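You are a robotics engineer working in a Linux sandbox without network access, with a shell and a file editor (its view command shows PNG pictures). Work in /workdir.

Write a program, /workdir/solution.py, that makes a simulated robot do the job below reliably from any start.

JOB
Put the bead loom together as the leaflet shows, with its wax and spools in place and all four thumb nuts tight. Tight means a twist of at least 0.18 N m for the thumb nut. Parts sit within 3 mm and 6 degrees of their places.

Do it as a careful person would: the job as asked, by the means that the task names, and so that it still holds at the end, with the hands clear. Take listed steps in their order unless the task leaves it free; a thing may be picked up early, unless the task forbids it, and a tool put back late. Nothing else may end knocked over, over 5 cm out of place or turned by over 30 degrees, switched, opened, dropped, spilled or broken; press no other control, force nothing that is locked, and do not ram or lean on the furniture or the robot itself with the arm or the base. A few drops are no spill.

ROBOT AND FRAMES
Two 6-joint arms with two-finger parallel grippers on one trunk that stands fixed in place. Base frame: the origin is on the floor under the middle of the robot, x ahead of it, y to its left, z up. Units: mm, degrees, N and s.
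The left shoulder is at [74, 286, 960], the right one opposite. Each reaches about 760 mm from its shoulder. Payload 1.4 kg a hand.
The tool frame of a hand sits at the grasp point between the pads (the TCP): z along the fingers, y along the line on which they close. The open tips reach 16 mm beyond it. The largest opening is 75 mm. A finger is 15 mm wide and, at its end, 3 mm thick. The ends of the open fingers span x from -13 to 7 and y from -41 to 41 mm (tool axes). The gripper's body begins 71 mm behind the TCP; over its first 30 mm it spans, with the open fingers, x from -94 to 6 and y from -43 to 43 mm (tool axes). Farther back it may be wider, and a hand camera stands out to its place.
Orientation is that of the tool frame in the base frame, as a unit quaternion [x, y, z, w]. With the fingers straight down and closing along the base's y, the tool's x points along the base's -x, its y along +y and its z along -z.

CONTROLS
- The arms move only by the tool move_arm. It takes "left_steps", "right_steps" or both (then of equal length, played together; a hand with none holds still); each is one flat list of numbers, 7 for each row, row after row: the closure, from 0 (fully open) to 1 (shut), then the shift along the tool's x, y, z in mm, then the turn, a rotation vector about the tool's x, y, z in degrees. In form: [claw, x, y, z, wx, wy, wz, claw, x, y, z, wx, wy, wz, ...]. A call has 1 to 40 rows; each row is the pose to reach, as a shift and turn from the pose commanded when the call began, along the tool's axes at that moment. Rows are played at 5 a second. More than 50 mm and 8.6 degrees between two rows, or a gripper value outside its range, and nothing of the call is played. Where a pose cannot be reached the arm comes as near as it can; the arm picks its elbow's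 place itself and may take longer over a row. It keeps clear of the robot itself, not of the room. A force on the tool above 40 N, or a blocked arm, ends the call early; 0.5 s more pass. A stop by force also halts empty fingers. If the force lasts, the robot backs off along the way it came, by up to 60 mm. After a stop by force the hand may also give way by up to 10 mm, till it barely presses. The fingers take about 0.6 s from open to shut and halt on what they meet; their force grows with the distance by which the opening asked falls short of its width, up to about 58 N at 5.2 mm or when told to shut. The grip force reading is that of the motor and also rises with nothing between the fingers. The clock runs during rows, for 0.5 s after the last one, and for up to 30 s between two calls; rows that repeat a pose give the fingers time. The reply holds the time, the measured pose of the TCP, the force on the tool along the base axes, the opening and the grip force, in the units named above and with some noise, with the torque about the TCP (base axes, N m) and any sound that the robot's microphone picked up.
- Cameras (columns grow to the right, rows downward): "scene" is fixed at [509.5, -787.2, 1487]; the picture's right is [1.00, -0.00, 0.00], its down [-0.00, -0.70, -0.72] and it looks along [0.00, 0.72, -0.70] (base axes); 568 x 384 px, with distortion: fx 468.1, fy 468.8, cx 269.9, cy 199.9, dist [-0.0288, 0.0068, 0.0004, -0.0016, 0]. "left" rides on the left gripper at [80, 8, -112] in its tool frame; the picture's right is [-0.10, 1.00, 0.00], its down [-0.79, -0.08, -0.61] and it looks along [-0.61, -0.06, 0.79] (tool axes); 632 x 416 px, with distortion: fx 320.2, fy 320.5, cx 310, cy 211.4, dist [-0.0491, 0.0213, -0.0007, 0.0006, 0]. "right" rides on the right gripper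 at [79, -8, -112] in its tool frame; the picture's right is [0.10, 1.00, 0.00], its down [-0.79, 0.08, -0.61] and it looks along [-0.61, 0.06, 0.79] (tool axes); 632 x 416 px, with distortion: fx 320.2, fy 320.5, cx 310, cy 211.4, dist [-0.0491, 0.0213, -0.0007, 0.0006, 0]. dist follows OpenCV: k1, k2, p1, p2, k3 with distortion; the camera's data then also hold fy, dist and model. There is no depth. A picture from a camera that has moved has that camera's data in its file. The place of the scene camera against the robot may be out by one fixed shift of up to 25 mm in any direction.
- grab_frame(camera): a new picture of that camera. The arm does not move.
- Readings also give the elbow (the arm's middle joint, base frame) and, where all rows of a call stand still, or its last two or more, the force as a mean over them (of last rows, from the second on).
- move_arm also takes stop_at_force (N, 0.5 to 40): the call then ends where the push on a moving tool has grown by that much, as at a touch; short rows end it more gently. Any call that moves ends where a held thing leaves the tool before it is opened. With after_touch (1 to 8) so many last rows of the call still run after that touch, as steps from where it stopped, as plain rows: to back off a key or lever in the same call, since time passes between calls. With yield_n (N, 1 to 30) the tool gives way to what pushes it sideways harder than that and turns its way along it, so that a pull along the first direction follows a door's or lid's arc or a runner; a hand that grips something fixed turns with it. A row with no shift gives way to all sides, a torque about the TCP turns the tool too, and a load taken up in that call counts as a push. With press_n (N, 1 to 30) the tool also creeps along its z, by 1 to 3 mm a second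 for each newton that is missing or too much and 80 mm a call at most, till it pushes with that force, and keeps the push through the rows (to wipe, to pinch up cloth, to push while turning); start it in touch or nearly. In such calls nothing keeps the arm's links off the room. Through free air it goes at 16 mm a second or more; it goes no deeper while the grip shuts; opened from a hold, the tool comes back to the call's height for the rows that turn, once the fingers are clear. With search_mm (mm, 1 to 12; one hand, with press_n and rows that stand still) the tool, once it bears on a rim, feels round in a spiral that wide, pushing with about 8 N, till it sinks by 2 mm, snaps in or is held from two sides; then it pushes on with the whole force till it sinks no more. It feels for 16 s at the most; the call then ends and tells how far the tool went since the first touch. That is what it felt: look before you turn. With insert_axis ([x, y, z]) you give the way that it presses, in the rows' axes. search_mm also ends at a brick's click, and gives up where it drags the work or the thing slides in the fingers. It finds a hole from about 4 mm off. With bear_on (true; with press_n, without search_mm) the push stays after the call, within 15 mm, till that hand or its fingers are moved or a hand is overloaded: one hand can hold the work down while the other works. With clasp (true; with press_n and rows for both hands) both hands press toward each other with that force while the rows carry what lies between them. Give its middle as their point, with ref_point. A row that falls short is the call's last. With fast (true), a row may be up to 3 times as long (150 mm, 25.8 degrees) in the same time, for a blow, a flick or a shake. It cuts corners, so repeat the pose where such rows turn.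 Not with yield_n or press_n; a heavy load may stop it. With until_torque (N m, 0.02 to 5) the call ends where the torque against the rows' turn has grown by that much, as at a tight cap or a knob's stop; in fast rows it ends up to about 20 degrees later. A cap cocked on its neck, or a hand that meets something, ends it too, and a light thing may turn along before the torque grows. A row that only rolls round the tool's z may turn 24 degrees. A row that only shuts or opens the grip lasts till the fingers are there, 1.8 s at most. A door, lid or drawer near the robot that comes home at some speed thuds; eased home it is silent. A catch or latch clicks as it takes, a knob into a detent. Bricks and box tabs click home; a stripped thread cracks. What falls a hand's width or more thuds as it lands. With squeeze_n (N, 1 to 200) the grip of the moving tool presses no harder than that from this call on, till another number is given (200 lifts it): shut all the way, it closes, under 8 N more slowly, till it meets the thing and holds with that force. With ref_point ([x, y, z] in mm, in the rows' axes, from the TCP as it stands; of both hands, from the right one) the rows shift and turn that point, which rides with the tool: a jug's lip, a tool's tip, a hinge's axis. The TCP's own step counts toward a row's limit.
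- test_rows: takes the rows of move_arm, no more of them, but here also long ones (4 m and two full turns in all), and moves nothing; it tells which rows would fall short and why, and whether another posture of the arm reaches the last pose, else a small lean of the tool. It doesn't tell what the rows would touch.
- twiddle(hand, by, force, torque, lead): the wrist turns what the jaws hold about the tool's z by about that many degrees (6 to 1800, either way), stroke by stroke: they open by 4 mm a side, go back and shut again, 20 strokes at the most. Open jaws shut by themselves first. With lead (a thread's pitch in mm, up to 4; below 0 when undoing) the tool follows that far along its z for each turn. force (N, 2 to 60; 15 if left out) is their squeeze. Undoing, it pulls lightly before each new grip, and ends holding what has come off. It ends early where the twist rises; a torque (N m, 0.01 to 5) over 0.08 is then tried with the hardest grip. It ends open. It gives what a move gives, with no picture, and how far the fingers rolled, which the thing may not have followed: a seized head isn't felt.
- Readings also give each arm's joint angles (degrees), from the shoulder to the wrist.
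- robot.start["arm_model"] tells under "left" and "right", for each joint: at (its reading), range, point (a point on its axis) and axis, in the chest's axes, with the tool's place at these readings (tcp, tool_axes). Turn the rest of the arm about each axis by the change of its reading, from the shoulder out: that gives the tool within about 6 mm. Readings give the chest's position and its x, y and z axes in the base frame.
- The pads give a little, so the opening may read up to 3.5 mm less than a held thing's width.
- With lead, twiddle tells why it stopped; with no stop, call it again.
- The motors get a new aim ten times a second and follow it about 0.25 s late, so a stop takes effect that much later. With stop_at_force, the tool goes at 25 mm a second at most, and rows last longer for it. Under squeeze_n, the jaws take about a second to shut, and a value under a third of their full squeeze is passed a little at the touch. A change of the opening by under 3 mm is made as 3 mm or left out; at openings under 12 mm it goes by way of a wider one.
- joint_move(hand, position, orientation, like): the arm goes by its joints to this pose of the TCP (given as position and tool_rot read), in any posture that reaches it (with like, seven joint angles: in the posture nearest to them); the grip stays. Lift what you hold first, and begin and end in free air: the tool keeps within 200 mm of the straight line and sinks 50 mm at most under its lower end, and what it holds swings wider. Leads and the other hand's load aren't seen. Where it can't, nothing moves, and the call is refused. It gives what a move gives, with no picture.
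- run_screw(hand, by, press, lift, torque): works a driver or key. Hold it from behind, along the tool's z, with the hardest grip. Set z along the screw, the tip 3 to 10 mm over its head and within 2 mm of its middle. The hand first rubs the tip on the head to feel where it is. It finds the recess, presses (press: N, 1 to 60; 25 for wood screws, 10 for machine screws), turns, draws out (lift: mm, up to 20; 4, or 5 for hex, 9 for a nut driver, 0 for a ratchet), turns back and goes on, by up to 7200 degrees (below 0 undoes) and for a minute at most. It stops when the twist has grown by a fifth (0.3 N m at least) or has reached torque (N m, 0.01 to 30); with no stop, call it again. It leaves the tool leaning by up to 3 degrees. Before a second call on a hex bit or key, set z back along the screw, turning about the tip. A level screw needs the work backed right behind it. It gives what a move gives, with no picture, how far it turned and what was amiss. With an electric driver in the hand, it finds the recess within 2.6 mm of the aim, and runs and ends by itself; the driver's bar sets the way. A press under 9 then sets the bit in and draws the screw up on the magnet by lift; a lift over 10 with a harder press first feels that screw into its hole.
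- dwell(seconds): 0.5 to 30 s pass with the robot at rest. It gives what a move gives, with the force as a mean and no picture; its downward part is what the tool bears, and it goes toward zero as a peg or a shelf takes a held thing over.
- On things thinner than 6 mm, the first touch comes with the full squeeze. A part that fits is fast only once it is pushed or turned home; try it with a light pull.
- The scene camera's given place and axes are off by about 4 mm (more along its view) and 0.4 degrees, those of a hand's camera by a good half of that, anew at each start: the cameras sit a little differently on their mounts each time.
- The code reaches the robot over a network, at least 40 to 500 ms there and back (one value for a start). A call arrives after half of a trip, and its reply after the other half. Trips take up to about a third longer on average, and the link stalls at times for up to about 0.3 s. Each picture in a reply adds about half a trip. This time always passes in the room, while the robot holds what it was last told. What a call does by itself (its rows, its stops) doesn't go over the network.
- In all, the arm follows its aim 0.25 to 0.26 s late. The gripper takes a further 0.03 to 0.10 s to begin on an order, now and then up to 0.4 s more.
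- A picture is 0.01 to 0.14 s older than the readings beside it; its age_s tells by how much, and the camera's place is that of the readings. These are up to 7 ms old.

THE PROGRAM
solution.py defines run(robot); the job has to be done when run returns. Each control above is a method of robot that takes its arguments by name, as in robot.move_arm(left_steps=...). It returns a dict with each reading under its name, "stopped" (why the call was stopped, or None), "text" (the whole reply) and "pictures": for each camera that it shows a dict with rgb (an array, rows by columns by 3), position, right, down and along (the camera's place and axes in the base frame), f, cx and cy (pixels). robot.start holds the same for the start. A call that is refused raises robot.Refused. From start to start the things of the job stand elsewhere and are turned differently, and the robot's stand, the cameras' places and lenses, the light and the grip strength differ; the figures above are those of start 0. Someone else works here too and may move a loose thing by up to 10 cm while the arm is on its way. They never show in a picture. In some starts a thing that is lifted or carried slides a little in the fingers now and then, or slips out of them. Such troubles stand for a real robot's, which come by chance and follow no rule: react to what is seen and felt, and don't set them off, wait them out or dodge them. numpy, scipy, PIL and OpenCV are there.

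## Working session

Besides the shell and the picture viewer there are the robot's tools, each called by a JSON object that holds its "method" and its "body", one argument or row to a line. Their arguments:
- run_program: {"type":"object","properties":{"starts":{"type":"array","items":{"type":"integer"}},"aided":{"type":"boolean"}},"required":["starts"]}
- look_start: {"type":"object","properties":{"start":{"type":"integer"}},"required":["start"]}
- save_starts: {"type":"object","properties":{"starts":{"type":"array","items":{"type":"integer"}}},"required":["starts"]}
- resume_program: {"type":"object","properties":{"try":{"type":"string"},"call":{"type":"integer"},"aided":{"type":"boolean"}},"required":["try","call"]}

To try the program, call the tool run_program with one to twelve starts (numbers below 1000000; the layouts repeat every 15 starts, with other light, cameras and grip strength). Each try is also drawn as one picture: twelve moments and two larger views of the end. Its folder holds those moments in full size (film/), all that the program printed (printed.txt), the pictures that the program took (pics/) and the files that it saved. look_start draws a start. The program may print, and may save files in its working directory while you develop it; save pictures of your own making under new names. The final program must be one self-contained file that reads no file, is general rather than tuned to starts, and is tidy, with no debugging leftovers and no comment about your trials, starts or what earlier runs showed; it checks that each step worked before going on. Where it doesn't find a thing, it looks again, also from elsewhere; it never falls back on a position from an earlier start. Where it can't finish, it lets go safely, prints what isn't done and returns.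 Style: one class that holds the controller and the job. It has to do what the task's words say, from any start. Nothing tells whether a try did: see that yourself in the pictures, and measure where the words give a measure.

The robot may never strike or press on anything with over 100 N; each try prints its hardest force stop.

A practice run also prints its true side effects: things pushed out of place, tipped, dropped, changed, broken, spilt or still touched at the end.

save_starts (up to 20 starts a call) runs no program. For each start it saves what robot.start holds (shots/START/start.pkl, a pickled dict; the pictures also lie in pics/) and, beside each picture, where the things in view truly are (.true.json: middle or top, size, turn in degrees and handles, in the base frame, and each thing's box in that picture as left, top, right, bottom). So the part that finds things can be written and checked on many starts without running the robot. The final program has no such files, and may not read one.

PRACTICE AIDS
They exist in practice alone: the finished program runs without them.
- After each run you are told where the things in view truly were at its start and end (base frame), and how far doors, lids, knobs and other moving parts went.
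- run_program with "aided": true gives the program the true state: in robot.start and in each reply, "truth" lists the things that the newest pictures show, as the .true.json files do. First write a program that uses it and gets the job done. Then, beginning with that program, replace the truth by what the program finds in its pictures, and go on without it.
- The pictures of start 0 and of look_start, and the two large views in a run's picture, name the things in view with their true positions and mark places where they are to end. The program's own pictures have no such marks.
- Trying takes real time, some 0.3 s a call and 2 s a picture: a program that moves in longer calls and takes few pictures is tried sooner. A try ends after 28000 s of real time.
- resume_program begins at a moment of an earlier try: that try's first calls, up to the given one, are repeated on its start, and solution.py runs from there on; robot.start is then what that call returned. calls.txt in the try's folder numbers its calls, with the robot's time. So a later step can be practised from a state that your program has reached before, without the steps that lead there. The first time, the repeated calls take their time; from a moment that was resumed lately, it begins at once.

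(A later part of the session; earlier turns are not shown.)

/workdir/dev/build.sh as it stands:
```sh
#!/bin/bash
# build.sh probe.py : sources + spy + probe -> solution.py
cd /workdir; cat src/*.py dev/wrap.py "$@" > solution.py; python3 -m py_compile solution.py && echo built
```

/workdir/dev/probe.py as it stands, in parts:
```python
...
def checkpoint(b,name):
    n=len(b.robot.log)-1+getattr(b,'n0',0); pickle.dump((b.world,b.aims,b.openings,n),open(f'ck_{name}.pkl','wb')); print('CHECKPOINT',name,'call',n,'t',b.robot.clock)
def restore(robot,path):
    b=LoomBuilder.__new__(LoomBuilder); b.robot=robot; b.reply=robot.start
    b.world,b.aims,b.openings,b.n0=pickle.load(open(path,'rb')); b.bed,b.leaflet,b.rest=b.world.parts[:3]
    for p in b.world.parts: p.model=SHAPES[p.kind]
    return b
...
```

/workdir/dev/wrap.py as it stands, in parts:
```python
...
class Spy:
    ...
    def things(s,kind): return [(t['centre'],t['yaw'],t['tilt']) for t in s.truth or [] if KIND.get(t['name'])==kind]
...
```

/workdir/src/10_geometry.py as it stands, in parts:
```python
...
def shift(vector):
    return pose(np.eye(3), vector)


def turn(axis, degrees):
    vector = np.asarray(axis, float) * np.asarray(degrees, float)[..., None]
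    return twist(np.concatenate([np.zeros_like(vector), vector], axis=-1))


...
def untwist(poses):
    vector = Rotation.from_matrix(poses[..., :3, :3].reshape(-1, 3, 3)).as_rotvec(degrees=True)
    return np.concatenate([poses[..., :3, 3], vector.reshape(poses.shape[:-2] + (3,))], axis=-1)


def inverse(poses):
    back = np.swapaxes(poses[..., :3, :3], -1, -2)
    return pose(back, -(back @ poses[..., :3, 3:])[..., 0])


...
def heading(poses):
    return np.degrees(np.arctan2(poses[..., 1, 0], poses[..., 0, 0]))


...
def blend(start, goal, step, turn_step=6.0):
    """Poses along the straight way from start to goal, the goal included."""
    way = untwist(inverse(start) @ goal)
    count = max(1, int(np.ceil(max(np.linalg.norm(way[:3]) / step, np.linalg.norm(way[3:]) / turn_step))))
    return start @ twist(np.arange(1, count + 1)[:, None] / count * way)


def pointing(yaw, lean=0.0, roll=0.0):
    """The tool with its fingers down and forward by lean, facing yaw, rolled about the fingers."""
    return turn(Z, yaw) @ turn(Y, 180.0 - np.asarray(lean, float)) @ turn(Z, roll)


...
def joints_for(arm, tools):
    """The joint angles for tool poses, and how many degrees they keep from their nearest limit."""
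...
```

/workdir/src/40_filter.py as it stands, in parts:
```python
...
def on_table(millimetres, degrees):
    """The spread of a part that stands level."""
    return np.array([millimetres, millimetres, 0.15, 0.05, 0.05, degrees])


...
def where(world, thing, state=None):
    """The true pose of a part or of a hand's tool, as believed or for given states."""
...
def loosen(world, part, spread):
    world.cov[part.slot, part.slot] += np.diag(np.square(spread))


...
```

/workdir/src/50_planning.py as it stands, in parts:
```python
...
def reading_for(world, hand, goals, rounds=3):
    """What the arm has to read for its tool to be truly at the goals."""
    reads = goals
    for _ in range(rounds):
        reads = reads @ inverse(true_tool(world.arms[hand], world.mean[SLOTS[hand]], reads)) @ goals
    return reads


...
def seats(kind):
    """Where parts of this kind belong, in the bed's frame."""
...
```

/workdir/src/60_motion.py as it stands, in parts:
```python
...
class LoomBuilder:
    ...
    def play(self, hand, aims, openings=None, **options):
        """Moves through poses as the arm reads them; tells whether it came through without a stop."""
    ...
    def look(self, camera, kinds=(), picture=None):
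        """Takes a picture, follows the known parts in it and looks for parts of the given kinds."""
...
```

{"method": "resume_program", "body": {
  "try": "009_start13",
  "call": 226,
  "aided": true
}}

```text
start 13: the program ran to its end; ended at 610 s after 135 calls; force stops 0; side effects: none; picture: runs/010_start13/film.png
truly, at the start (base frame, mm): loom bed middle [360.0, -210.0, 784.0], turned -90.0 degrees; thread wax middle [258.0, -476.0, 750.0], turned 11.0 degrees; warp spool middle [385.0, -558.0, 760.0], turned -30.0 degrees; loom side middle [537.0, -26.0, 763.0], turned 91.0 degrees; warp roller middle [298.0, 121.0, 763.0], turned -100.0 degrees; comb bar middle [397.0, -448.0, 749.0], turned 64.0 degrees; warp spool middle [255.0, -571.0, 760.0], turned 71.0 degrees; loom side middle [520.0, -321.0, 763.0], turned -94.0 degrees; warp roller middle [287.0, 62.0, 763.0], turned -100.0 degrees; comb bar middle [485.0, -563.0, 749.0], turned 177.0 degrees; thumb nut middle [241.0, -224.0, 748.0], turned -4.0 degrees; thumb nut middle [209.0, -410.0, 748.0], turned 148.0 degrees; thumb nut middle [217.0, -278.0, 748.0], turned 119.0 degrees; thumb nut middle [241.0, -148.0, 748.0], turned -104.0 degrees; roller rest middle [293.0, 92.0, 753.0], turned -100.0 degrees
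truly, at the end (base frame, mm): loom bed middle [360.0, -210.0, 784.0], turned -90.0 degrees; thread wax middle [361.0, -210.0, 768.0], turned 172.0 degrees; warp spool middle [360.0, -160.0, 778.0], turned -129.0 degrees; loom side middle [410.0, -210.0, 781.0], turned 90.0 degrees; warp roller middle [360.0, -92.0, 789.0], turned -90.0 degrees; comb bar middle [361.0, -129.0, 813.0], turned 90.0 degrees; warp spool middle [361.0, -259.0, 778.0], turned -81.0 degrees; loom side middle [311.0, -210.0, 781.0], turned -90.0 degrees; warp roller middle [361.0, -328.0, 789.0], turned -90.0 degrees; comb bar middle [361.0, -289.0, 813.0], turned -90.0 degrees; thumb nut middle [241.0, -224.0, 748.0], turned -4.0 degrees; thumb nut middle [209.0, -410.0, 748.0], turned 148.0 degrees; thumb nut middle [217.0, -278.0, 748.0], turned 119.0 degrees; thumb nut middle [310.0, -290.0, 824.0], turned 122.0 degrees; roller rest middle [292.0, 90.0, 753.0], turned -100.0 degrees; leaflet middle [721.0, -183.0, 873.0], turned -85.0 degrees
[ 1.62  2.08 57.24] tool err [ 0.59 -1.5   0.7  -0.26 -0.14  0.17]
   grip 26.2 11.1 ([([310.0, -290.0, 824.0], 126.0, 0)], [([360.0, -210.0, 784.0], -90.0, 0)])
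    turned to -139 F [-3.9, -0.1, -1.9] T [0.0, 0.02, 0.21] off [1.09 0.87 0.18] ([([310.0, -290.0, 824.0], 126.0, 0)], [([360.0, -210.0, 784.0], -90.0, 0)])
    turned to 141 F [5.3, 0.3, -0.1] T [0.1, -0.08, 0.13] off [ 0.67 -0.66 -0.37] ([([310.0, -290.0, 824.0], 126.0, 0)], [([360.0, -210.0, 784.0], -90.0, 0)])
    turned to 61 F [2.8, -1.1, 2.3] T [-0.16, -0.12, 0.15] off [-0.25 -0.18 -0.31] ([([310.0, -290.0, 824.0], 123.0, 0)], [([360.0, -210.0, 784.0], -90.0, 0)])
CHECKPOINT s11 call 343 t 566.4
12 start bed:0.64/111 rest:0.77/62 side:0.68/152 side:0.77/243 comb:0.67/329 comb:0.78/110 roller:0.61/151 roller:0.71/26 spool:0.75/119 spool:0.66/57 wax:0.65/112 nut:0.62/106 nut:0.79/45 nut:0.75/66 nut:0.68/65 pos [-0.07 -1.11  0.68] axis [ 1.76  2.28 57.23] tool err [-0.78 -0.46  1.1  -0.24 -0.15  0.16]
   grip 26.2 12.2 ([([310.0, -290.0, 824.0], 123.0, 0)], [([360.0, -210.0, 784.0], -90.0, 0)])
    turned to -139 F [0.9, 1.9, -2.0] T [-0.11, 0.05, 0.23] off [-0.51 -0.11 -0.12] ([([310.0, -290.0, 824.0], 122.0, 0)], [([360.0, -210.0, 784.0], -90.0, 0)])
    turned to 141 F [1.9, -0.8, 1.2] T [0.1, -0.14, 0.07] off [ 0.48 -0.57 -0.32] ([([310.0, -290.0, 824.0], 122.0, 0)], [([360.0, -210.0, 784.0], -90.0, 0)])
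    turned to 61 F [3.6, -1.2, 2.3] T [-0.03, -0.05, 0.16] off [-0.56 -0.24 -0.19] ([([310.0, -290.0, 824.0], 122.0, 0)], [([360.0, -210.0, 784.0], -90.0, 0)])
CHECKPOINT s12 call 352 t 588.6
13 start bed:0.64/129 rest:0.75/64 side:0.67/150 side:0.76/243 comb:0.68/328 comb:0.78/110 roller:0.62/150 roller:0.72/26 spool:0.76/119 spool:0.69/55 wax:0.69/112 nut:0.63/105 nut:0.79/46 nut:0.76/60 nut:0.68/65 pos [-0.17 -1.33  0.56] axis [ 1.94  2.35 57.22] tool err [ 0.28 -0.31  0.86 -0.01 -0.06 -0.16]
   grip 26.2 11.0 ([([310.0, -290.0, 824.0], 122.0, 0)], [([360.0, -210.0, 784.0], -90.0, 0)])
    turned to -139 F [7.2, -0.9, -0.5] T [0.09, 0.1, 0.24] off [0.69 0.34 0.2 ] ([([310.0, -290.0, 824.0], 122.0, 0)], [([360.0, -210.0, 784.0], -90.0, 0)])
    turned to 141 F [0.7, -0.2, 0.8] T [0.17, -0.07, 0.11] off [ 0.54 -1.21  0.18] ([([310.0, -290.0, 824.0], 122.0, 0)], [([360.0, -210.0, 784.0], -90.0, 0)])
    turned to 61 F [-1.1, -0.9, 0.6] T [-0.1, -0.17, 0.16] off [-0.97 -0.95 -0.46] ([([310.0, -290.0, 824.0], 122.0, 0)], [([360.0, -210.0, 784.0], -90.0, 0)])
CHECKPOINT s13 call 361 t 609.7
```

```bash
cd /workdir && sed -e 's/start bed.*pos/pos/' runs/010_start13/printed.txt | cut -c1-260 | head -70; ls runs/010_start13
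```

```text
   aim 14.7 pos [-0.56  0.08 14.63] axis [-0.02 -0.03 57.3 ] F [4.0, -0.8, -0.7] [([209.0, -410.0, 748.0], 148.0, 0), ([310.0, -289.0, 838.0], 130.0, 2)] [([360.0, -210.0, 784.0], -90.0, 0)]
   aim 11.7 pos [ 0.41  0.22 13.07] axis [-0.05 -0.14 57.3 ] F [0.3, -0.8, 1.5] [([209.0, -410.0, 748.0], 148.0, 0), ([310.0, -289.0, 836.0], 130.0, 2)] [([360.0, -210.0, 784.0], -90.0, 0)]
   aim 8.7 pos [ 0.22  0.55 11.6 ] axis [-0.08 -0.25 57.3 ] F [-0.1, 0.1, 1.4] [([209.0, -410.0, 748.0], 148.0, 0), ([310.0, -289.0, 835.0], 130.0, 2)] [([360.0, -210.0, 784.0], -90.0, 0)]
   aim 4.699999999999999 pos [ 1.08 -0.29  7.16] axis [-0.06 -0.14 57.3 ] F [-3.7, 2.3, 0.5] [([209.0, -410.0, 748.0], 148.0, 0), ([310.0, -290.0, 830.0], 131.0, 0)] [([360.0, -210.0, 784.0], -90.0, 0)]
   aim 0.6999999999999993 pos [ 0.98 -0.06  7.  ] axis [-0.08 -0.25 57.3 ] F [-1.1, 0.3, 5.1] [([209.0, -410.0, 748.0], 148.0, 0), ([310.0, -290.0, 830.0], 131.0, 0)] [([360.0, -210.0, 784.0], -90.0, 0)]
[{'name': 'thumb nut', 'centre': [209.0, -410.0, 748.0], 'size': [27.0, 27.0, 17.0], 'yaw': 148.0, 'tilt': 0, 'foot_top_z': [740.0, 757.0]}, {'name': 'thumb nut', 'centre': [310.0, -290.0, 830.0], 'size': [27.0, 27.0, 17.0], 'yaw': 131.0, 'tilt': 0, 'foot_top_
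  done bed:0.71/256 leaflet:0.86/41 side:0.74/296 side:0.71/199 comb:0.55/118 comb:0.71/180 roller:0.60/151 spool:0.74/123 spool:0.66/123 wax:0.62/112 nut:0.55/93 nut:0.67/61 pos [0.2  0.03 6.18] axis [-0.02  0.75 57.3 ] [([209.0, -410.0, 748.0], 148.0, 0), ([
CHECKPOINT placed call 235 t 319.8
0 pos [ 0.41 -0.3   6.58] axis [-0.01  0.88 57.29] tool err [-0.04 -0.49 -1.84 -0.38 -0.03 -0.13]
   grip 25.9 16.4 ([([310.0, -290.0, 830.0], 131.0, 0)], [([360.0, -210.0, 784.0], -90.0, 0)])
    turned to -140 F [-6.0, 1.0, -0.5] T [-0.09, -0.05, 0.1] off [-0.88 -0.87 -0.28] ([([310.0, -290.0, 830.0], 54.0, 0)], [([360.0, -210.0, 784.0], -90.0, 0)])
    turned to 141 F [3.2, -0.9, 0.7] T [0.14, -0.14, 0.07] off [ 0.36 -1.11 -0.35] ([([310.0, -290.0, 830.0], -25.0, 0)], [([360.0, -210.0, 784.0], -90.0, 0)])
    turned to 61 F [1.9, -1.3, 0.3] T [-0.09, -0.15, 0.08] off [-0.21 -0.36 -0.45] ([([310.0, -290.0, 830.0], -105.0, 0)], [([360.0, -210.0, 784.0], -90.0, 0)])
CHECKPOINT s0 call 244 t 339.5
1 pos [ 0.53 -0.41  6.56] axis [-0.04  0.72 57.3 ] tool err [-0.51 -1.54  1.04 -0.36 -0.2  -0.1 ]
   grip 25.6 12.6 ([([310.0, -290.0, 830.0], -105.0, 0)], [([360.0, -210.0, 784.0], -90.0, 0)])
    turned to -140 F [-3.8, -1.6, -1.5] T [0.04, 0.09, 0.16] off [-1.09 -0.61 -0.68] ([([310.0, -290.0, 830.0], 176.0, 0)], [([360.0, -210.0, 784.0], -90.0, 0)])
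    turned to 141 F [-1.2, -0.2, -0.9] T [0.06, -0.01, 0.12] off [-0.75 -0.34 -1.18] ([([310.0, -290.0, 829.0], 97.0, 0)], [([360.0, -210.0, 784.0], -90.0, 0)])
    turned to 60 F [5.3, -1.8, -0.2] T [-0.02, 0.05, 0.16] off [-0.1   0.43 -0.89] ([([310.0, -290.0, 829.0], 16.0, 0)], [([360.0, -210.0, 784.0], -90.0, 0)])
CHECKPOINT s1 call 253 t 359.4
2 pos [ 0.36 -0.78  5.38] axis [ 0.48  0.67 57.29] tool err [ 0.08 -1.45  0.06 -0.09 -0.07 -0.21]
   grip 25.9 11.3 ([([310.0, -290.0, 829.0], 16.0, 0)], [([360.0, -210.0, 784.0], -90.0, 0)])
    turned to -139 F [-3.6, 0.0, -0.7] T [0.01, 0.1, 0.08] off [-0.46 -0.68 -0.83] ([([310.0, -290.0, 829.0], -63.0, 0)], [([360.0, -210.0, 784.0], -90.0, 0)])
    turned to 141 F [1.9, 0.1, -2.3] T [0.15, -0.18, 0.07] off [ 0.13 -0.62 -1.07] ([([310.0, -290.0, 829.0], -143.0, 0)], [([360.0, -210.0, 784.0], -90.0, 0)])
    turned to 60 F [4.1, -1.3, 0.1] T [0.02, -0.03, 0.11] off [-0.01  0.26 -1.05] ([([310.0, -290.0, 828.0], 136.0, 0)], [([360.0, -210.0, 784.0], -90.0, 0)])
CHECKPOINT s2 call 262 t 379.5
3 pos [ 0.38 -0.53  4.87] axis [ 0.65  0.86 57.29] tool err [-0.49 -0.66  0.71 -0.2  -0.23  0.05]
   grip 25.6 15.6 ([([310.0, -290.0, 828.0], 136.0, 0)], [([360.0, -210.0, 784.0], -90.0, 0)])
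    turned to -140 F [1.3, 0.6, 0.4] T [0.09, 0.06, 0.08] off [ 0.52 -0.07 -0.64] ([([310.0, -290.0, 828.0], 57.0, 0)], [([360.0, -210.0, 784.0], -90.0, 0)])
    turned to 141 F [-0.8, 1.0, -0.3] T [0.05, -0.03, 0.11] off [ 0.46 -1.08 -0.68] ([([310.0, -290.0, 828.0], -23.0, 0)], [([360.0, -210.0, 784.0], -90.0, 0)])
    turned to 60 F [8.3, -0.7, -0.1] T [-0.06, 0.24, 0.1] off [ 0.01 -1.11 -0.47] ([([310.0, -290.0, 828.0], -103.0, 0)], [([360.0, -210.0, 784.0], -90.0, 0)])
CHECKPOINT s3 call 271 t 399.7
4 pos [ 0.37 -0.62  4.26] axis [ 0.85  0.86 57.29] tool err [ 0.53 -0.36  0.32 -0.03 -0.01 -0.36]
   grip 25.6 12.1 ([([310.0, -290.0, 828.0], -104.0, 0)], [([360.0, -210.0, 784.0], -90.0, 0)])
    turned to -140 F [-6.6, -0.7, 0.0] T [-0.07, -0.12, 0.06] off [-1.23 -0.65 -0.64] ([([310.0, -290.0, 828.0], 177.0, 0)], [([360.0, -210.0, 784.0], -90.0, 0)])
    turned to 140 F [-6.7, 0.0, -0.9] T [0.2, -0.1, 0.09] off [-0.88 -0.69 -0.67] ([([310.0, -290.0, 827.0], 97.0, 0)], [([360.0, -210.0, 784.0], -90.0, 0)])
    turned to 60 F [2.7, -1.6, 0.5] T [-0.08, 0.05, 0.07] off [ 0.28  0.69 -0.63] ([([310.0, -290.0, 827.0], 17.0, 0)], [([360.0, -210.0, 784.0], -90.0, 0)])
CHECKPOINT s4 call 280 t 419.5
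5 pos [ 0.16 -0.84  3.4 ] axis [ 1.26  0.85 57.28] tool err [-0.71 -0.06  1.07 -0.19 -0.14  0.05]
   grip 25.9 12.6 ([([310.0, -290.0, 827.0], 17.0, 0)], [([360.0, -210.0, 784.0], -90.0, 0)])
    turned to -140 F [-5.1, 0.8, -1.3] T [-0.03, -0.01, 0.1] off [-1.18 -0.5  -0.94] ([([310.0, -290.0, 827.0], -62.0, 0)], [([360.0, -210.0, 784.0], -90.0, 0)])
    turned to 141 F [5.7, 0.8, 0.0] T [0.05, -0.02, 0.08] off [-0.05 -0.36 -1.09] ([([310.0, -290.0, 827.0], -142.0, 0)], [([360.0, -210.0, 784.0], -90.0, 0)])
    turned to 60 F [-1.6, -0.4, 2.0] T [-0.12, 0.03, 0.13] off [ 0.03  0.25 -1.11] ([([310.0, -290.0, 826.0], 138.0, 0)], [([360.0, -210.0, 784.0], -90.0, 0)])
CHECKPOINT s5 call 289 t 439.6
6 pos [ 0.21 -0.58  2.86] axis [ 1.36  1.07 57.27] tool err [-1.   -0.55  0.98 -0.22 -0.13  0.  ]
   grip 25.6 12.0 ([([310.0, -290.0, 826.0], 138.0, 0)], [([360.0, -210.0, 784.0], -90.0, 0)])
    turned to -139 F [-4.9, -3.8, -2.8] T [0.23, 0.06, 0.11] off [-0.71  1.36 -1.15] ([([310.0, -290.0, 826.0], 58.0, 0)], [([360.0, -210.0, 784.0], -90.0, 0)])
    turned to 141 F [1.6, 1.4, 0.3] T [-0.01, -0.14, 0.1] off [ 0.09 -0.51 -1.61] ([([310.0, -290.0, 826.0], -22.0, 0)], [([360.0, -210.0, 784.0], -90.0, 0)])
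    turned to 60 F [3.6, -0.3, 1.2] T [-0.11, 0.01, 0.11] off [-0.14 -0.33 -1.2 ] ([([310.0, -290.0, 826.0], -103.0, 0)], [([360.0, -210.0, 784.0], -90.0, 0)])
CHECKPOINT s6 call 298 t 459.9
7 pos [ 0.17 -0.7   2.21] axis [ 1.39  1.14 57.27] tool err [ 0.43 -0.58  0.78 -0.3  -0.15  0.15]
   grip 25.6 16.6 ([([310.0, -290.0, 826.0], -103.0, 0)], [([360.0, -210.0, 784.0], -90.0, 0)])
    turned to -139 F [-5.1, -0.1, -0.1] T [-0.13, -0.14, 0.09] off [-1.21 -0.54 -0.81] ([([310.0, -290.0, 826.0], 178.0, 0)], [([360.0, -210.0, 784.0], -90.0, 0)])
    turned to 141 F [3.7, -1.3, -0.5] T [0.15, -0.17, 0.08] off [-0.5  -0.56 -0.88] ([([310.0, -290.0, 825.0], 98.0, 0)], [([360.0, -210.0, 784.0], -90.0, 0)])
    turned to 61 F [3.3, -0.4, 0.2] T [-0.13, -0.12, 0.1] off [-0.15  0.12 -0.9 ] ([([310.0, -290.0, 825.0], 17.0, 0)], [([360.0, -210.0, 784.0], -90.0, 0)])
CHECKPOINT s7 call 307 t 480.1
8 pos [ 0.16 -0.76  1.5 ] axis [ 1.46  1.44 57.26] tool err [ 0.15 -0.64  0.84 -0.28 -0.22  0.01]
   grip 25.6 11.9 ([([310.0, -290.0, 825.0], 17.0, 0)], [([360.0, -210.0, 784.0], -90.0, 0)])
    turned to -139 F [-2.9, -0.1, -4.9] T [-0.07, 0.14, 0.11] off [-0.61 -0.65 -0.36] ([([310.0, -290.0, 825.0], -62.0, 0)], [([360.0, -210.0, 784.0], -90.0, 0)])
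    turned to 141 F [-3.1, -1.0, 0.2] T [0.16, -0.07, 0.09] off [-0.53 -0.31 -0.63] ([([310.0, -290.0, 825.0], -142.0, 0)], [([360.0, -210.0, 784.0], -90.0, 0)])
    turned to 61 F [3.6, -0.7, 0.4] T [-0.04, 0.05, 0.13] off [ 0.12  0.5  -0.54] ([([310.0, -290.0, 824.0], 138.0, 0)], [([360.0, -210.0, 784.0], -90.0, 0)])
CHECKPOINT s8 call 316 t 500.3
9 pos [ 0.12 -0.78  0.85] axis [ 1.41  1.59 57.26] tool err [ 0.07 -1.15  0.34 -0.22 -0.12  0.11]
   grip 25.9 8.8 ([([310.0, -290.0, 824.0], 138.0, 0)], [([360.0, -210.0, 784.0], -90.0, 0)])
    turned to -139 F [-8.6, 1.9, 0.6] T [-0.09, -0.12, 0.1] off [ 0.14  0.18 -0.06] ([([310.0, -290.0, 824.0], 128.0, 0)], [([360.0, -210.0, 784.0], -90.0, 0)])
    turned to 141 F [2.6, 0.8, -1.2] T [-0.1, -0.04, 0.16] off [-0.28 -0.65 -0.1 ] ([([310.0, -290.0, 824.0], 127.0, 0)], [([360.0, -210.0, 784.0], -90.0, 0)])
    turned to 61 F [3.0, -1.7, 1.6] T [-0.03, -0.06, 0.14] off [-0.63 -0.71 -0.17] ([([310.0, -290.0, 824.0], 127.0, 0)], [([360.0, -210.0, 784.0], -90.0, 0)])
CHECKPOINT s9 call 325 t 522.0
10 pos [-0.   -0.7   0.88] axis [ 1.56  1.9  57.25] tool err [ 0.82 -1.44  0.57 -0.13 -0.02  0.09]
   grip 26.2 11.7 ([([310.0, -290.0, 824.0], 127.0, 0)], [([360.0, -210.0, 784.0], -90.0, 0)])
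calls.txt
ck_placed.pkl
ck_s0.pkl
ck_s1.pkl
ck_s10.pkl
ck_s11.pkl
ck_s12.pkl
ck_s13.pkl
ck_s2.pkl
ck_s3.pkl
ck_s4.pkl
ck_s5.pkl
ck_s6.pkl
ck_s7.pkl
ck_s8.pkl
ck_s9.pkl
film
film.png
log.pkl
pics
printed.txt
solution.py
```

```bash
cd /workdir && cat > dev/e7.py <<'EOF'
def nutinfo(b):
    t=[t for t in b.robot.truth if t['name']=='thumb nut' and t['centre'][2]>800]
    return [(x['centre'],x['yaw'],x['tilt']) for x in t], b.robot.things('bed')
def main(robot):
    b=restore(robot,'/workdir/runs/010_start13/ck_s13.pkl'); w=b.world; h='right'
    p=[p for p in w.parts if p.kind=='nut' and p.parent is b.bed][0]; seat=seats('nut')[2]
    for k,(sq,grip) in enumerate([(None,36.),(25,0.),(35,0.),(200,0.),(200,0.)]):
        c=(where(w,b.bed)@seat)[:3,3].copy()
        ang=np.arange(360,-360,-2.); tools=shift(c+[0,0,16.6-8+16])@turn(Z,ang)@pointing(0,0)
        ok=joints_for(w.arms[h],reading_for(w,h,tools))[1]>6
        i0=np.flatnonzero(ok[1:]&~ok[:-1])[0]+1; i1=i0+np.argmin(ok[i0:])
        T=tools[i0+20:i1]
        b.play(h,reading_for(w,h,np.concatenate([blend(where(w,h),T[0],20,7),T[:1]])) if k else reading_for(w,h,np.concatenate([T[::-4],T[:1],T[:1]])),36.)
        b.look(h); print(k,'start','tool err',untwist(inverse(T[0])@where(w,h)))
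        b.play(h,[b.aims[h]]*2,grip,**({'squeeze_n':sq} if sq else {})); print('   grip',sq,w.opening[h],b.reply[h+'_grasp_force'],nutinfo(b))
        for j in range(1,13):
            r=b.play(h,reading_for(w,h,T[[3*j,3*j,3*j]]))
            print('    turned to %.1f aim %.1f'%(heading(where(w,h)),heading(T[3*j])),'F',b.reply[h+'_contact_force'],'T',b.reply[h+'_wrist_torque'],b.reply[h+'_grasp_force'],b.reply[h+'_joint angles'][-1],'%.1f'%joints_for(w.arms[h],b.aims[h])[0][-1],nutinfo(b))
        b.play(h,[b.aims[h]]*3,36.); loosen(w,b.bed,on_table(2,2)); b.look(h)
        checkpoint(b,'t%d'%k)
EOF
dev/build.sh dev/probe.py dev/e7.py
```

```text
built
```

{"method": "resume_program", "body": {
  "try": "010_start13",
  "call": 361,
  "aided": true
}}

```text
start 13: the program ran to its end; ended at 716 s after 86 calls; force stops 0; side effects: none; picture: runs/011_start13/film.png
truly, at the start (base frame, mm): loom bed middle [360.0, -210.0, 784.0], turned -90.0 degrees; thread wax middle [258.0, -476.0, 750.0], turned 11.0 degrees; warp spool middle [385.0, -558.0, 760.0], turned -30.0 degrees; loom side middle [537.0, -26.0, 763.0], turned 91.0 degrees; warp roller middle [298.0, 121.0, 763.0], turned -100.0 degrees; comb bar middle [397.0, -448.0, 749.0], turned 64.0 degrees; warp spool middle [255.0, -571.0, 760.0], turned 71.0 degrees; loom side middle [520.0, -321.0, 763.0], turned -94.0 degrees; warp roller middle [287.0, 62.0, 763.0], turned -100.0 degrees; comb bar middle [485.0, -563.0, 749.0], turned 177.0 degrees; thumb nut middle [241.0, -224.0, 748.0], turned -4.0 degrees; thumb nut middle [209.0, -410.0, 748.0], turned 148.0 degrees; thumb nut middle [217.0, -278.0, 748.0], turned 119.0 degrees; thumb nut middle [241.0, -148.0, 748.0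], turned -104.0 degrees; roller rest middle [293.0, 92.0, 753.0], turned -100.0 degrees
truly, at the end (base frame, mm): loom bed middle [360.0, -210.0, 784.0], turned -90.0 degrees; thread wax middle [360.0, -210.0, 768.0], turned 172.0 degrees; warp spool middle [360.0, -160.0, 778.0], turned -129.0 degrees; loom side middle [410.0, -210.0, 781.0], turned 90.0 degrees; warp roller middle [360.0, -92.0, 789.0], turned -90.0 degrees; comb bar middle [361.0, -129.0, 813.0], turned 90.0 degrees; warp spool middle [360.0, -259.0, 778.0], turned -81.0 degrees; loom side middle [310.0, -209.0, 781.0], turned -90.0 degrees; warp roller middle [361.0, -328.0, 789.0], turned -90.0 degrees; comb bar middle [360.0, -289.0, 813.0], turned -90.0 degrees; thumb nut middle [241.0, -224.0, 748.0], turned -4.0 degrees; thumb nut middle [209.0, -410.0, 748.0], turned 148.0 degrees; thumb nut middle [310.0, -290.0, 824.0], turned 89.0 degrees; roller rest middle [292.0, 90.0, 753.0], turned -100.0 degrees; leaflet middle [721.0, -183.0, 873.0], turned -85.0 degrees
 F [-0.6, 0.6, -0.3] T [0.16, 0.08, 0.37] 59.7 -14.5 -11.6 ([([310.0, -290.0, 824.0], 94.0, 0)], [([360.0, -210.0, 784.0], -90.0, 0)])
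    turned to -167.1 aim -172.0 F [-0.9, 0.5, 0.1] T [0.36, 0.05, 0.55] 60.2 -10.6 -6.5 ([([310.0, -290.0, 824.0], 93.0, 0)], [([360.0, -210.0, 784.0], -90.0, 0)])
CHECKPOINT t3 call 430 t 695.2
4 start tool err [ 1.84  0.09  0.61 -0.22  0.16  0.86]
   grip 200 25.3 59.6 ([([310.0, -290.0, 824.0], 93.0, 0)], [([360.0, -210.0, 784.0], -90.0, 0)])
    turned to -103.5 aim -106.0 F [-1.4, -2.3, -0.3] T [0.08, -0.09, 0.35] 60.4 -67.2 -64.8 ([([310.0, -290.0, 824.0], 93.0, 0)], [([360.0, -210.0, 784.0], -90.0, 0)])
    turned to -107.6 aim -112.0 F [-1.5, -1.7, -0.1] T [0.3, 0.35, 0.53] 60.2 -63.2 -59.3 ([([310.0, -290.0, 824.0], 92.0, 0)], [([360.0, -210.0, 784.0], -90.0, 0)])
    turned to -113.6 aim -118.0 F [-2.5, -0.5, -1.1] T [0.18, 0.35, 0.46] 59.5 -57.5 -53.8 ([([310.0, -290.0, 824.0], 92.0, 0)], [([360.0, -210.0, 784.0], -90.0, 0)])
    turned to -120.3 aim -124.0 F [-1.2, -0.3, 0.1] T [0.16, 0.44, 0.37] 60.3 -51.6 -48.4 ([([310.0, -290.0, 824.0], 92.0, 0)], [([360.0, -210.0, 784.0], -90.0, 0)])
    turned to -127.7 aim -130.0 F [-0.8, -0.5, -0.4] T [0.2, 0.29, 0.17] 60.1 -44.9 -43.0 ([([310.0, -290.0, 824.0], 91.0, 0)], [([360.0, -210.0, 784.0], -90.0, 0)])
    turned to -133.3 aim -136.0 F [-1.5, 0.1, -0.3] T [0.22, 0.27, 0.2] 60.3 -39.8 -37.7 ([([310.0, -290.0, 824.0], 91.0, 0)], [([360.0, -210.0, 784.0], -90.0, 0)])
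    turned to -137.7 aim -142.0 F [-2.3, 1.1, 1.3] T [-0.14, -0.1, 0.55] 60.0 -36.1 -32.4 ([([310.0, -290.0, 824.0], 91.0, 0)], [([360.0, -210.0, 784.0], -90.0, 0)])
    turned to -143.4 aim -148.0 F [-1.2, 0.9, 0.8] T [0.24, 0.24, 0.59] 60.2 -31.1 -27.2 ([([310.0, -290.0, 824.0], 90.0, 0)], [([360.0, -210.0, 784.0], -90.0, 0)])
    turned to -150.2 aim -154.0 F [-2.1, 0.1, 0.1] T [0.28, 0.28, 0.4] 60.0 -25.3 -22.0 ([([310.0, -290.0, 824.0], 90.0, 0)], [([360.0, -210.0, 784.0], -90.0, 0)])
    turned to -157.8 aim -160.0 F [-1.1, 0.1, 0.8] T [-0.03, 0.1, 0.24] 59.5 -18.7 -16.8 ([([310.0, -290.0, 824.0], 90.0, 0)], [([360.0, -210.0, 784.0], -90.0, 0)])
    turned to -164.0 aim -166.0 F [-2.4, 1.7, -1.3] T [-0.03, 0.06, 0.27] 60.1 -13.3 -11.6 ([([310.0, -290.0, 824.0], 90.0, 0)], [([360.0, -210.0, 784.0], -90.0, 0)])
    turned to -168.2 aim -172.0 F [0.3, 1.1, 1.1] T [0.04, 0.1, 0.43] 60.0 -9.7 -6.5 ([([310.0, -290.0, 824.0], 89.0, 0)], [([360.0, -210.0, 784.0], -90.0, 0)])
CHECKPOINT t4 call 447 t 715.7
```

```bash
cd /workdir && cut -c1-220 $(ls -d runs/* | tail -1)/printed.txt
```

```text
0 start tool err [ 1.96 -0.75 -0.02 -0.05  0.27  0.29]
   grip None 36.5 0.0 ([([310.0, -290.0, 824.0], 122.0, 0)], [([360.0, -210.0, 784.0], -90.0, 0)])
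    turned to -106.0 aim -106.0 F [-1.5, -0.3, 1.3] T [0.0, 0.02, 0.0] 0.0 -65.0 -64.9 ([([310.0, -290.0, 824.0], 122.0, 0)], [([360.0, -210.0, 784.0], -90.0, 0)])
    turned to -111.7 aim -112.0 F [-1.6, 0.5, -0.6] T [0.01, 0.0, 0.04] 0.0 -59.7 -59.4 ([([310.0, -290.0, 824.0], 122.0, 0)], [([360.0, -210.0, 784.0], -90.0, 0)])
    turned to -117.5 aim -118.0 F [-0.7, 0.1, 0.9] T [-0.02, -0.02, 0.03] 0.2 -54.3 -53.9 ([([310.0, -290.0, 824.0], 122.0, 0)], [([360.0, -210.0, 784.0], -90.0, 0)])
    turned to -123.5 aim -124.0 F [-2.3, 0.9, 0.0] T [0.01, -0.05, 0.02] 0.1 -48.9 -48.4 ([([310.0, -290.0, 824.0], 122.0, 0)], [([360.0, -210.0, 784.0], -90.0, 0)])
    turned to -129.7 aim -130.0 F [-2.3, -0.7, -0.3] T [-0.02, -0.03, 0.01] 0.0 -43.2 -43.1 ([([310.0, -290.0, 824.0], 122.0, 0)], [([360.0, -210.0, 784.0], -90.0, 0)])
    turned to -135.6 aim -136.0 F [-2.4, 0.5, 0.7] T [0.03, -0.04, 0.02] 0.0 -38.0 -37.7 ([([310.0, -290.0, 824.0], 122.0, 0)], [([360.0, -210.0, 784.0], -90.0, 0)])
    turned to -141.7 aim -142.0 F [-0.2, 0.7, 0.5] T [0.01, 0.0, 0.0] 0.0 -32.7 -32.5 ([([310.0, -290.0, 824.0], 122.0, 0)], [([360.0, -210.0, 784.0], -90.0, 0)])
    turned to -147.5 aim -148.0 F [-2.2, 0.6, -0.5] T [0.0, 0.02, 0.02] 0.1 -27.5 -27.2 ([([310.0, -290.0, 824.0], 122.0, 0)], [([360.0, -210.0, 784.0], -90.0, 0)])
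    turned to -153.7 aim -154.0 F [-1.5, -0.1, -0.3] T [-0.01, -0.01, 0.04] 0.1 -22.2 -22.0 ([([310.0, -290.0, 824.0], 122.0, 0)], [([360.0, -210.0, 784.0], -90.0, 0)])
    turned to -159.7 aim -160.0 F [-1.7, 0.4, -1.0] T [-0.03, -0.01, 0.04] 0.0 -17.0 -16.8 ([([310.0, -290.0, 824.0], 122.0, 0)], [([360.0, -210.0, 784.0], -90.0, 0)])
    turned to -165.6 aim -166.0 F [-2.8, 0.2, -0.1] T [0.0, -0.01, 0.02] 0.0 -12.0 -11.6 ([([310.0, -290.0, 824.0], 122.0, 0)], [([360.0, -210.0, 784.0], -90.0, 0)])
    turned to -171.5 aim -172.0 F [-5.1, 0.5, -0.4] T [-0.02, -0.06, 0.01] 0.0 -6.9 -6.5 ([([310.0, -290.0, 824.0], 122.0, 0)], [([360.0, -210.0, 784.0], -90.0, 0)])
CHECKPOINT t0 call 379 t 633.3
1 start tool err [ 1.94 -1.38  0.93 -0.38  0.06  0.66]
   grip 25 25.6 22.2 ([([310.0, -290.0, 824.0], 122.0, 0)], [([360.0, -210.0, 784.0], -90.0, 0)])
    turned to -104.7 aim -106.0 F [-2.4, -1.1, 0.1] T [0.13, 0.1, 0.16] 21.5 -66.2 -64.9 ([([310.0, -290.0, 824.0], 122.0, 0)], [([360.0, -210.0, 784.0], -90.0, 0)])
    turned to -109.6 aim -112.0 F [-1.6, -1.4, 0.8] T [0.18, 0.23, 0.18] 22.1 -61.5 -59.4 ([([310.0, -290.0, 824.0], 120.0, 0)], [([360.0, -210.0, 784.0], -90.0, 0)])
    turned to -115.9 aim -118.0 F [-2.0, 0.5, -0.7] T [0.01, 0.16, 0.19] 23.3 -55.8 -53.9 ([([310.0, -290.0, 824.0], 120.0, 0)], [([360.0, -210.0, 784.0], -90.0, 0)])
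    turned to -122.6 aim -124.0 F [-1.4, -0.3, 0.7] T [-0.03, 0.01, 0.19] 23.8 -49.8 -48.5 ([([310.0, -290.0, 824.0], 120.0, 0)], [([360.0, -210.0, 784.0], -90.0, 0)])
    turned to -128.7 aim -130.0 F [-2.2, 0.7, 0.5] T [-0.03, -0.15, 0.13] 22.6 -44.2 -43.1 ([([310.0, -290.0, 824.0], 120.0, 0)], [([360.0, -210.0, 784.0], -90.0, 0)])
    turned to -134.5 aim -136.0 F [-1.1, -0.3, -0.9] T [0.13, 0.19, 0.06] 20.7 -39.0 -37.8 ([([310.0, -290.0, 824.0], 120.0, 0)], [([360.0, -210.0, 784.0], -90.0, 0)])
    turned to -139.6 aim -142.0 F [0.0, 1.0, 0.1] T [0.15, 0.04, 0.18] 20.4 -34.4 -32.5 ([([310.0, -290.0, 824.0], 120.0, 0)], [([360.0, -210.0, 784.0], -90.0, 0)])
    turned to -145.7 aim -148.0 F [-1.6, 0.2, 0.2] T [0.14, 0.08, 0.16] 23.0 -29.1 -27.3 ([([310.0, -290.0, 824.0], 120.0, 0)], [([360.0, -210.0, 784.0], -90.0, 0)])
    turned to -152.7 aim -154.0 F [-2.2, 0.3, -0.3] T [0.06, -0.04, 0.16] 23.8 -23.3 -22.0 ([([310.0, -290.0, 824.0], 120.0, 0)], [([360.0, -210.0, 784.0], -90.0, 0)])
    turned to -159.0 aim -160.0 F [-1.7, 1.3, 0.3] T [-0.04, -0.03, 0.11] 22.1 -17.7 -16.9 ([([310.0, -290.0, 824.0], 120.0, 0)], [([360.0, -210.0, 784.0], -90.0, 0)])
    turned to -164.6 aim -166.0 F [-1.4, 0.4, -0.8] T [0.16, 0.09, 0.05] 21.0 -12.9 -11.7 ([([310.0, -290.0, 824.0], 120.0, 0)], [([360.0, -210.0, 784.0], -90.0, 0)])
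    turned to -169.7 aim -172.0 F [-0.8, -0.3, 0.2] T [0.11, 0.14, 0.18] 20.7 -8.5 -6.5 ([([310.0, -290.0, 824.0], 119.0, 0)], [([360.0, -210.0, 784.0], -90.0, 0)])
CHECKPOINT t1 call 396 t 654.2
2 start tool err [ 1.67 -1.22  0.72 -0.29  0.25  0.52]
   grip 35 25.6 34.4 ([([310.0, -290.0, 824.0], 119.0, 0)], [([360.0, -210.0, 784.0], -90.0, 0)])
    turned to -104.7 aim -106.0 F [-1.0, -1.5, 0.3] T [0.1, 0.22, 0.07] 33.4 -66.4 -65.0 ([([310.0, -290.0, 824.0], 119.0, 0)], [([360.0, -210.0, 784.0], -90.0, 0)])
    turned to -109.6 aim -112.0 F [0.1, -0.8, -0.2] T [0.02, 0.0, 0.26] 34.2 -61.7 -59.4 ([([310.0, -290.0, 824.0], 118.0, 0)], [([360.0, -210.0, 784.0], -90.0, 0)])
    turned to -115.3 aim -118.0 F [-1.3, -2.0, 0.0] T [0.15, 0.32, 0.27] 33.3 -56.5 -54.0 ([([310.0, -290.0, 824.0], 114.0, 0)], [([360.0, -210.0, 784.0], -90.0, 0)])
    turned to -121.5 aim -124.0 F [0.1, -0.7, -0.2] T [0.17, 0.26, 0.27] 35.1 -50.7 -48.5 ([([310.0, -290.0, 824.0], 113.0, 0)], [([360.0, -210.0, 784.0], -90.0, 0)])
    turned to -127.6 aim -130.0 F [3.3, 2.5, -0.6] T [-0.04, 0.05, 0.23] 36.0 -45.2 -43.1 ([([310.0, -290.0, 824.0], 113.0, 0)], [([360.0, -210.0, 784.0], -90.0, 0)])
    turned to -134.2 aim -136.0 F [-1.3, -0.2, -0.1] T [0.09, 0.03, 0.14] 35.6 -39.5 -37.8 ([([310.0, -290.0, 824.0], 112.0, 0)], [([360.0, -210.0, 784.0], -90.0, 0)])
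    turned to -140.7 aim -142.0 F [-0.5, -0.1, -1.2] T [0.15, 0.16, 0.03] 32.8 -33.6 -32.5 ([([310.0, -290.0, 824.0], 112.0, 0)], [([360.0, -210.0, 784.0], -90.0, 0)])
    turned to -145.6 aim -148.0 F [-1.9, 0.7, -0.1] T [0.05, 0.1, 0.24] 32.4 -29.3 -27.3 ([([310.0, -290.0, 824.0], 112.0, 0)], [([360.0, -210.0, 784.0], -90.0, 0)])
    turned to -151.0 aim -154.0 F [-2.1, -0.2, 0.7] T [0.13, 0.15, 0.29] 34.5 -24.6 -22.1 ([([310.0, -290.0, 824.0], 112.0, 0)], [([360.0, -210.0, 784.0], -90.0, 0)])
    turned to -157.3 aim -160.0 F [-0.4, 0.1, 0.1] T [0.27, 0.16, 0.22] 35.7 -19.2 -16.9 ([([310.0, -290.0, 824.0], 111.0, 0)], [([360.0, -210.0, 784.0], -90.0, 0)])
    turned to -164.2 aim -166.0 F [-2.4, 1.3, 0.0] T [0.13, 0.06, 0.19] 35.7 -13.2 -11.7 ([([310.0, -290.0, 824.0], 111.0, 0)], [([360.0, -210.0, 784.0], -90.0, 0)])
    turned to -170.6 aim -172.0 F [-1.8, -0.1, 0.0] T [0.11, 0.08, 0.06] 33.5 -7.5 -6.5 ([([310.0, -290.0, 824.0], 111.0, 0)], [([360.0, -210.0, 784.0], -90.0, 0)])
CHECKPOINT t2 call 413 t 674.7
3 start tool err [ 1.89 -0.51  0.49 -0.13  0.31  0.72]
   grip 200 25.9 58.8 ([([310.0, -290.0, 824.0], 111.0, 0)], [([360.0, -210.0, 784.0], -90.0, 0)])
    turned to -104.1 aim -106.0 F [-4.3, -3.2, -0.7] T [0.15, -0.13, 0.25] 59.7 -66.7 -64.9 ([([310.0, -290.0, 824.0], 111.0, 0)], [([360.0, -210.0, 784.0], -90.0, 0)])
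    turned to -110.3 aim -112.0 F [-1.6, -0.1, -0.2] T [-0.02, -0.04, 0.12] 60.1 -60.8 -59.3 ([([310.0, -290.0, 824.0], 111.0, 0)], [([360.0, -210.0, 784.0], -90.0, 0)])
    turned to -114.9 aim -118.0 F [-1.6, 1.1, 0.3] T [0.11, 0.33, 0.25] 60.0 -56.5 -53.8 ([([310.0, -290.0, 824.0], 111.0, 0)], [([360.0, -210.0, 784.0], -90.0, 0)])
    turned to -120.4 aim -124.0 F [-0.9, 1.1, 1.4] T [-0.02, 0.01, 0.42] 60.3 -51.6 -48.4 ([([310.0, -290.0, 824.0], 107.0, 0)], [([360.0, -210.0, 784.0], -90.0, 0)])
    turned to -126.1 aim -130.0 F [-1.3, -1.0, 0.8] T [0.26, 0.24, 0.41] 60.0 -46.5 -43.0 ([([310.0, -290.0, 824.0], 102.0, 0)], [([360.0, -210.0, 784.0], -90.0, 0)])
    turned to -131.4 aim -136.0 F [-2.1, -1.0, 0.4] T [0.24, 0.25, 0.5] 60.3 -41.6 -37.7 ([([310.0, -290.0, 824.0], 98.0, 0)], [([360.0, -210.0, 784.0], -90.0, 0)])
    turned to -137.2 aim -142.0 F [-1.9, -0.3, 0.0] T [0.25, 0.24, 0.56] 59.4 -36.5 -32.5 ([([310.0, -290.0, 824.0], 95.0, 0)], [([360.0, -210.0, 784.0], -90.0, 0)])
    turned to -143.9 aim -148.0 F [-1.7, 0.0, 0.3] T [0.33, 0.27, 0.4] 59.6 -30.7 -27.2 ([([310.0, -290.0, 824.0], 95.0, 0)], [([360.0, -210.0, 784.0], -90.0, 0)])
    turned to -151.3 aim -154.0 F [-0.4, -1.1, 0.7] T [0.28, 0.17, 0.26] 60.0 -24.3 -22.0 ([([310.0, -290.0, 824.0], 94.0, 0)], [([360.0, -210.0, 784.0], -90.0, 0)])
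    turned to -158.0 aim -160.0 F [-2.0, -0.1, 0.3] T [0.07, 0.11, 0.19] 60.2 -18.6 -16.8 ([([310.0, -290.0, 824.0], 94.0, 0)], [([360.0, -210.0, 784.0], -90.0, 0)])
    turned to -162.6 aim -166.0 F [-0.6, 0.6, -0.3] T [0.16, 0.08, 0.37] 59.7 -14.5 -11.6 ([([310.0, -290.0, 824.0], 94.0, 0)], [([360.0, -210.0, 784.0], -90.0, 0)])
    turned to -167.1 aim -172.0 F [-0.9, 0.5, 0.1] T [0.36, 0.05, 0.55] 60.2 -10.6 -6.5 ([([310.0, -290.0, 824.0], 93.0, 0)], [([360.0, -210.0, 784.0], -90.0, 0)])
CHECKPOINT t3 call 430 t 695.2
4 start tool err [ 1.84  0.09  0.61 -0.22  0.16  0.86]
   grip 200 25.3 59.6 ([([310.0, -290.0, 824.0], 93.0, 0)], [([360.0, -210.0, 784.0], -90.0, 0)])
    turned to -103.5 aim -106.0 F [-1.4, -2.3, -0.3] T [0.08, -0.09, 0.35] 60.4 -67.2 -64.8 ([([310.0, -290.0, 824.0], 93.0, 0)], [([360.0, -210.0, 784.0], -90.0, 0)])
    turned to -107.6 aim -112.0 F [-1.5, -1.7, -0.1] T [0.3, 0.35, 0.53] 60.2 -63.2 -59.3 ([([310.0, -290.0, 824.0], 92.0, 0)], [([360.0, -210.0, 784.0], -90.0, 0)])
    turned to -113.6 aim -118.0 F [-2.5, -0.5, -1.1] T [0.18, 0.35, 0.46] 59.5 -57.5 -53.8 ([([310.0, -290.0, 824.0], 92.0, 0)], [([360.0, -210.0, 784.0], -90.0, 0)])
    turned to -120.3 aim -124.0 F [-1.2, -0.3, 0.1] T [0.16, 0.44, 0.37] 60.3 -51.6 -48.4 ([([310.0, -290.0, 824.0], 92.0, 0)], [([360.0, -210.0, 784.0], -90.0, 0)])
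    turned to -127.7 aim -130.0 F [-0.8, -0.5, -0.4] T [0.2, 0.29, 0.17] 60.1 -44.9 -43.0 ([([310.0, -290.0, 824.0], 91.0, 0)], [([360.0, -210.0, 784.0], -90.0, 0)])
    turned to -133.3 aim -136.0 F [-1.5, 0.1, -0.3] T [0.22, 0.27, 0.2] 60.3 -39.8 -37.7 ([([310.0, -290.0, 824.0], 91.0, 0)], [([360.0, -210.0, 784.0], -90.0, 0)])
    turned to -137.7 aim -142.0 F [-2.3, 1.1, 1.3] T [-0.14, -0.1, 0.55] 60.0 -36.1 -32.4 ([([310.0, -290.0, 824.0], 91.0, 0)], [([360.0, -210.0, 784.0], -90.0, 0)])
    turned to -143.4 aim -148.0 F [-1.2, 0.9, 0.8] T [0.24, 0.24, 0.59] 60.2 -31.1 -27.2 ([([310.0, -290.0, 824.0], 90.0, 0)], [([360.0, -210.0, 784.0], -90.0, 0)])
    turned to -150.2 aim -154.0 F [-2.1, 0.1, 0.1] T [0.28, 0.28, 0.4] 60.0 -25.3 -22.0 ([([310.0, -290.0, 824.0], 90.0, 0)], [([360.0, -210.0, 784.0], -90.0, 0)])
    turned to -157.8 aim -160.0 F [-1.1, 0.1, 0.8] T [-0.03, 0.1, 0.24] 59.5 -18.7 -16.8 ([([310.0, -290.0, 824.0], 90.0, 0)], [([360.0, -210.0, 784.0], -90.0, 0)])
    turned to -164.0 aim -166.0 F [-2.4, 1.7, -1.3] T [-0.03, 0.06, 0.27] 60.1 -13.3 -11.6 ([([310.0, -290.0, 824.0], 90.0, 0)], [([360.0, -210.0, 784.0], -90.0, 0)])
    turned to -168.2 aim -172.0 F [0.3, 1.1, 1.1] T [0.04, 0.1, 0.43] 60.0 -9.7 -6.5 ([([310.0, -290.0, 824.0], 89.0, 0)], [([360.0, -210.0, 784.0], -90.0, 0)])
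CHECKPOINT t4 call 447 t 715.7
```

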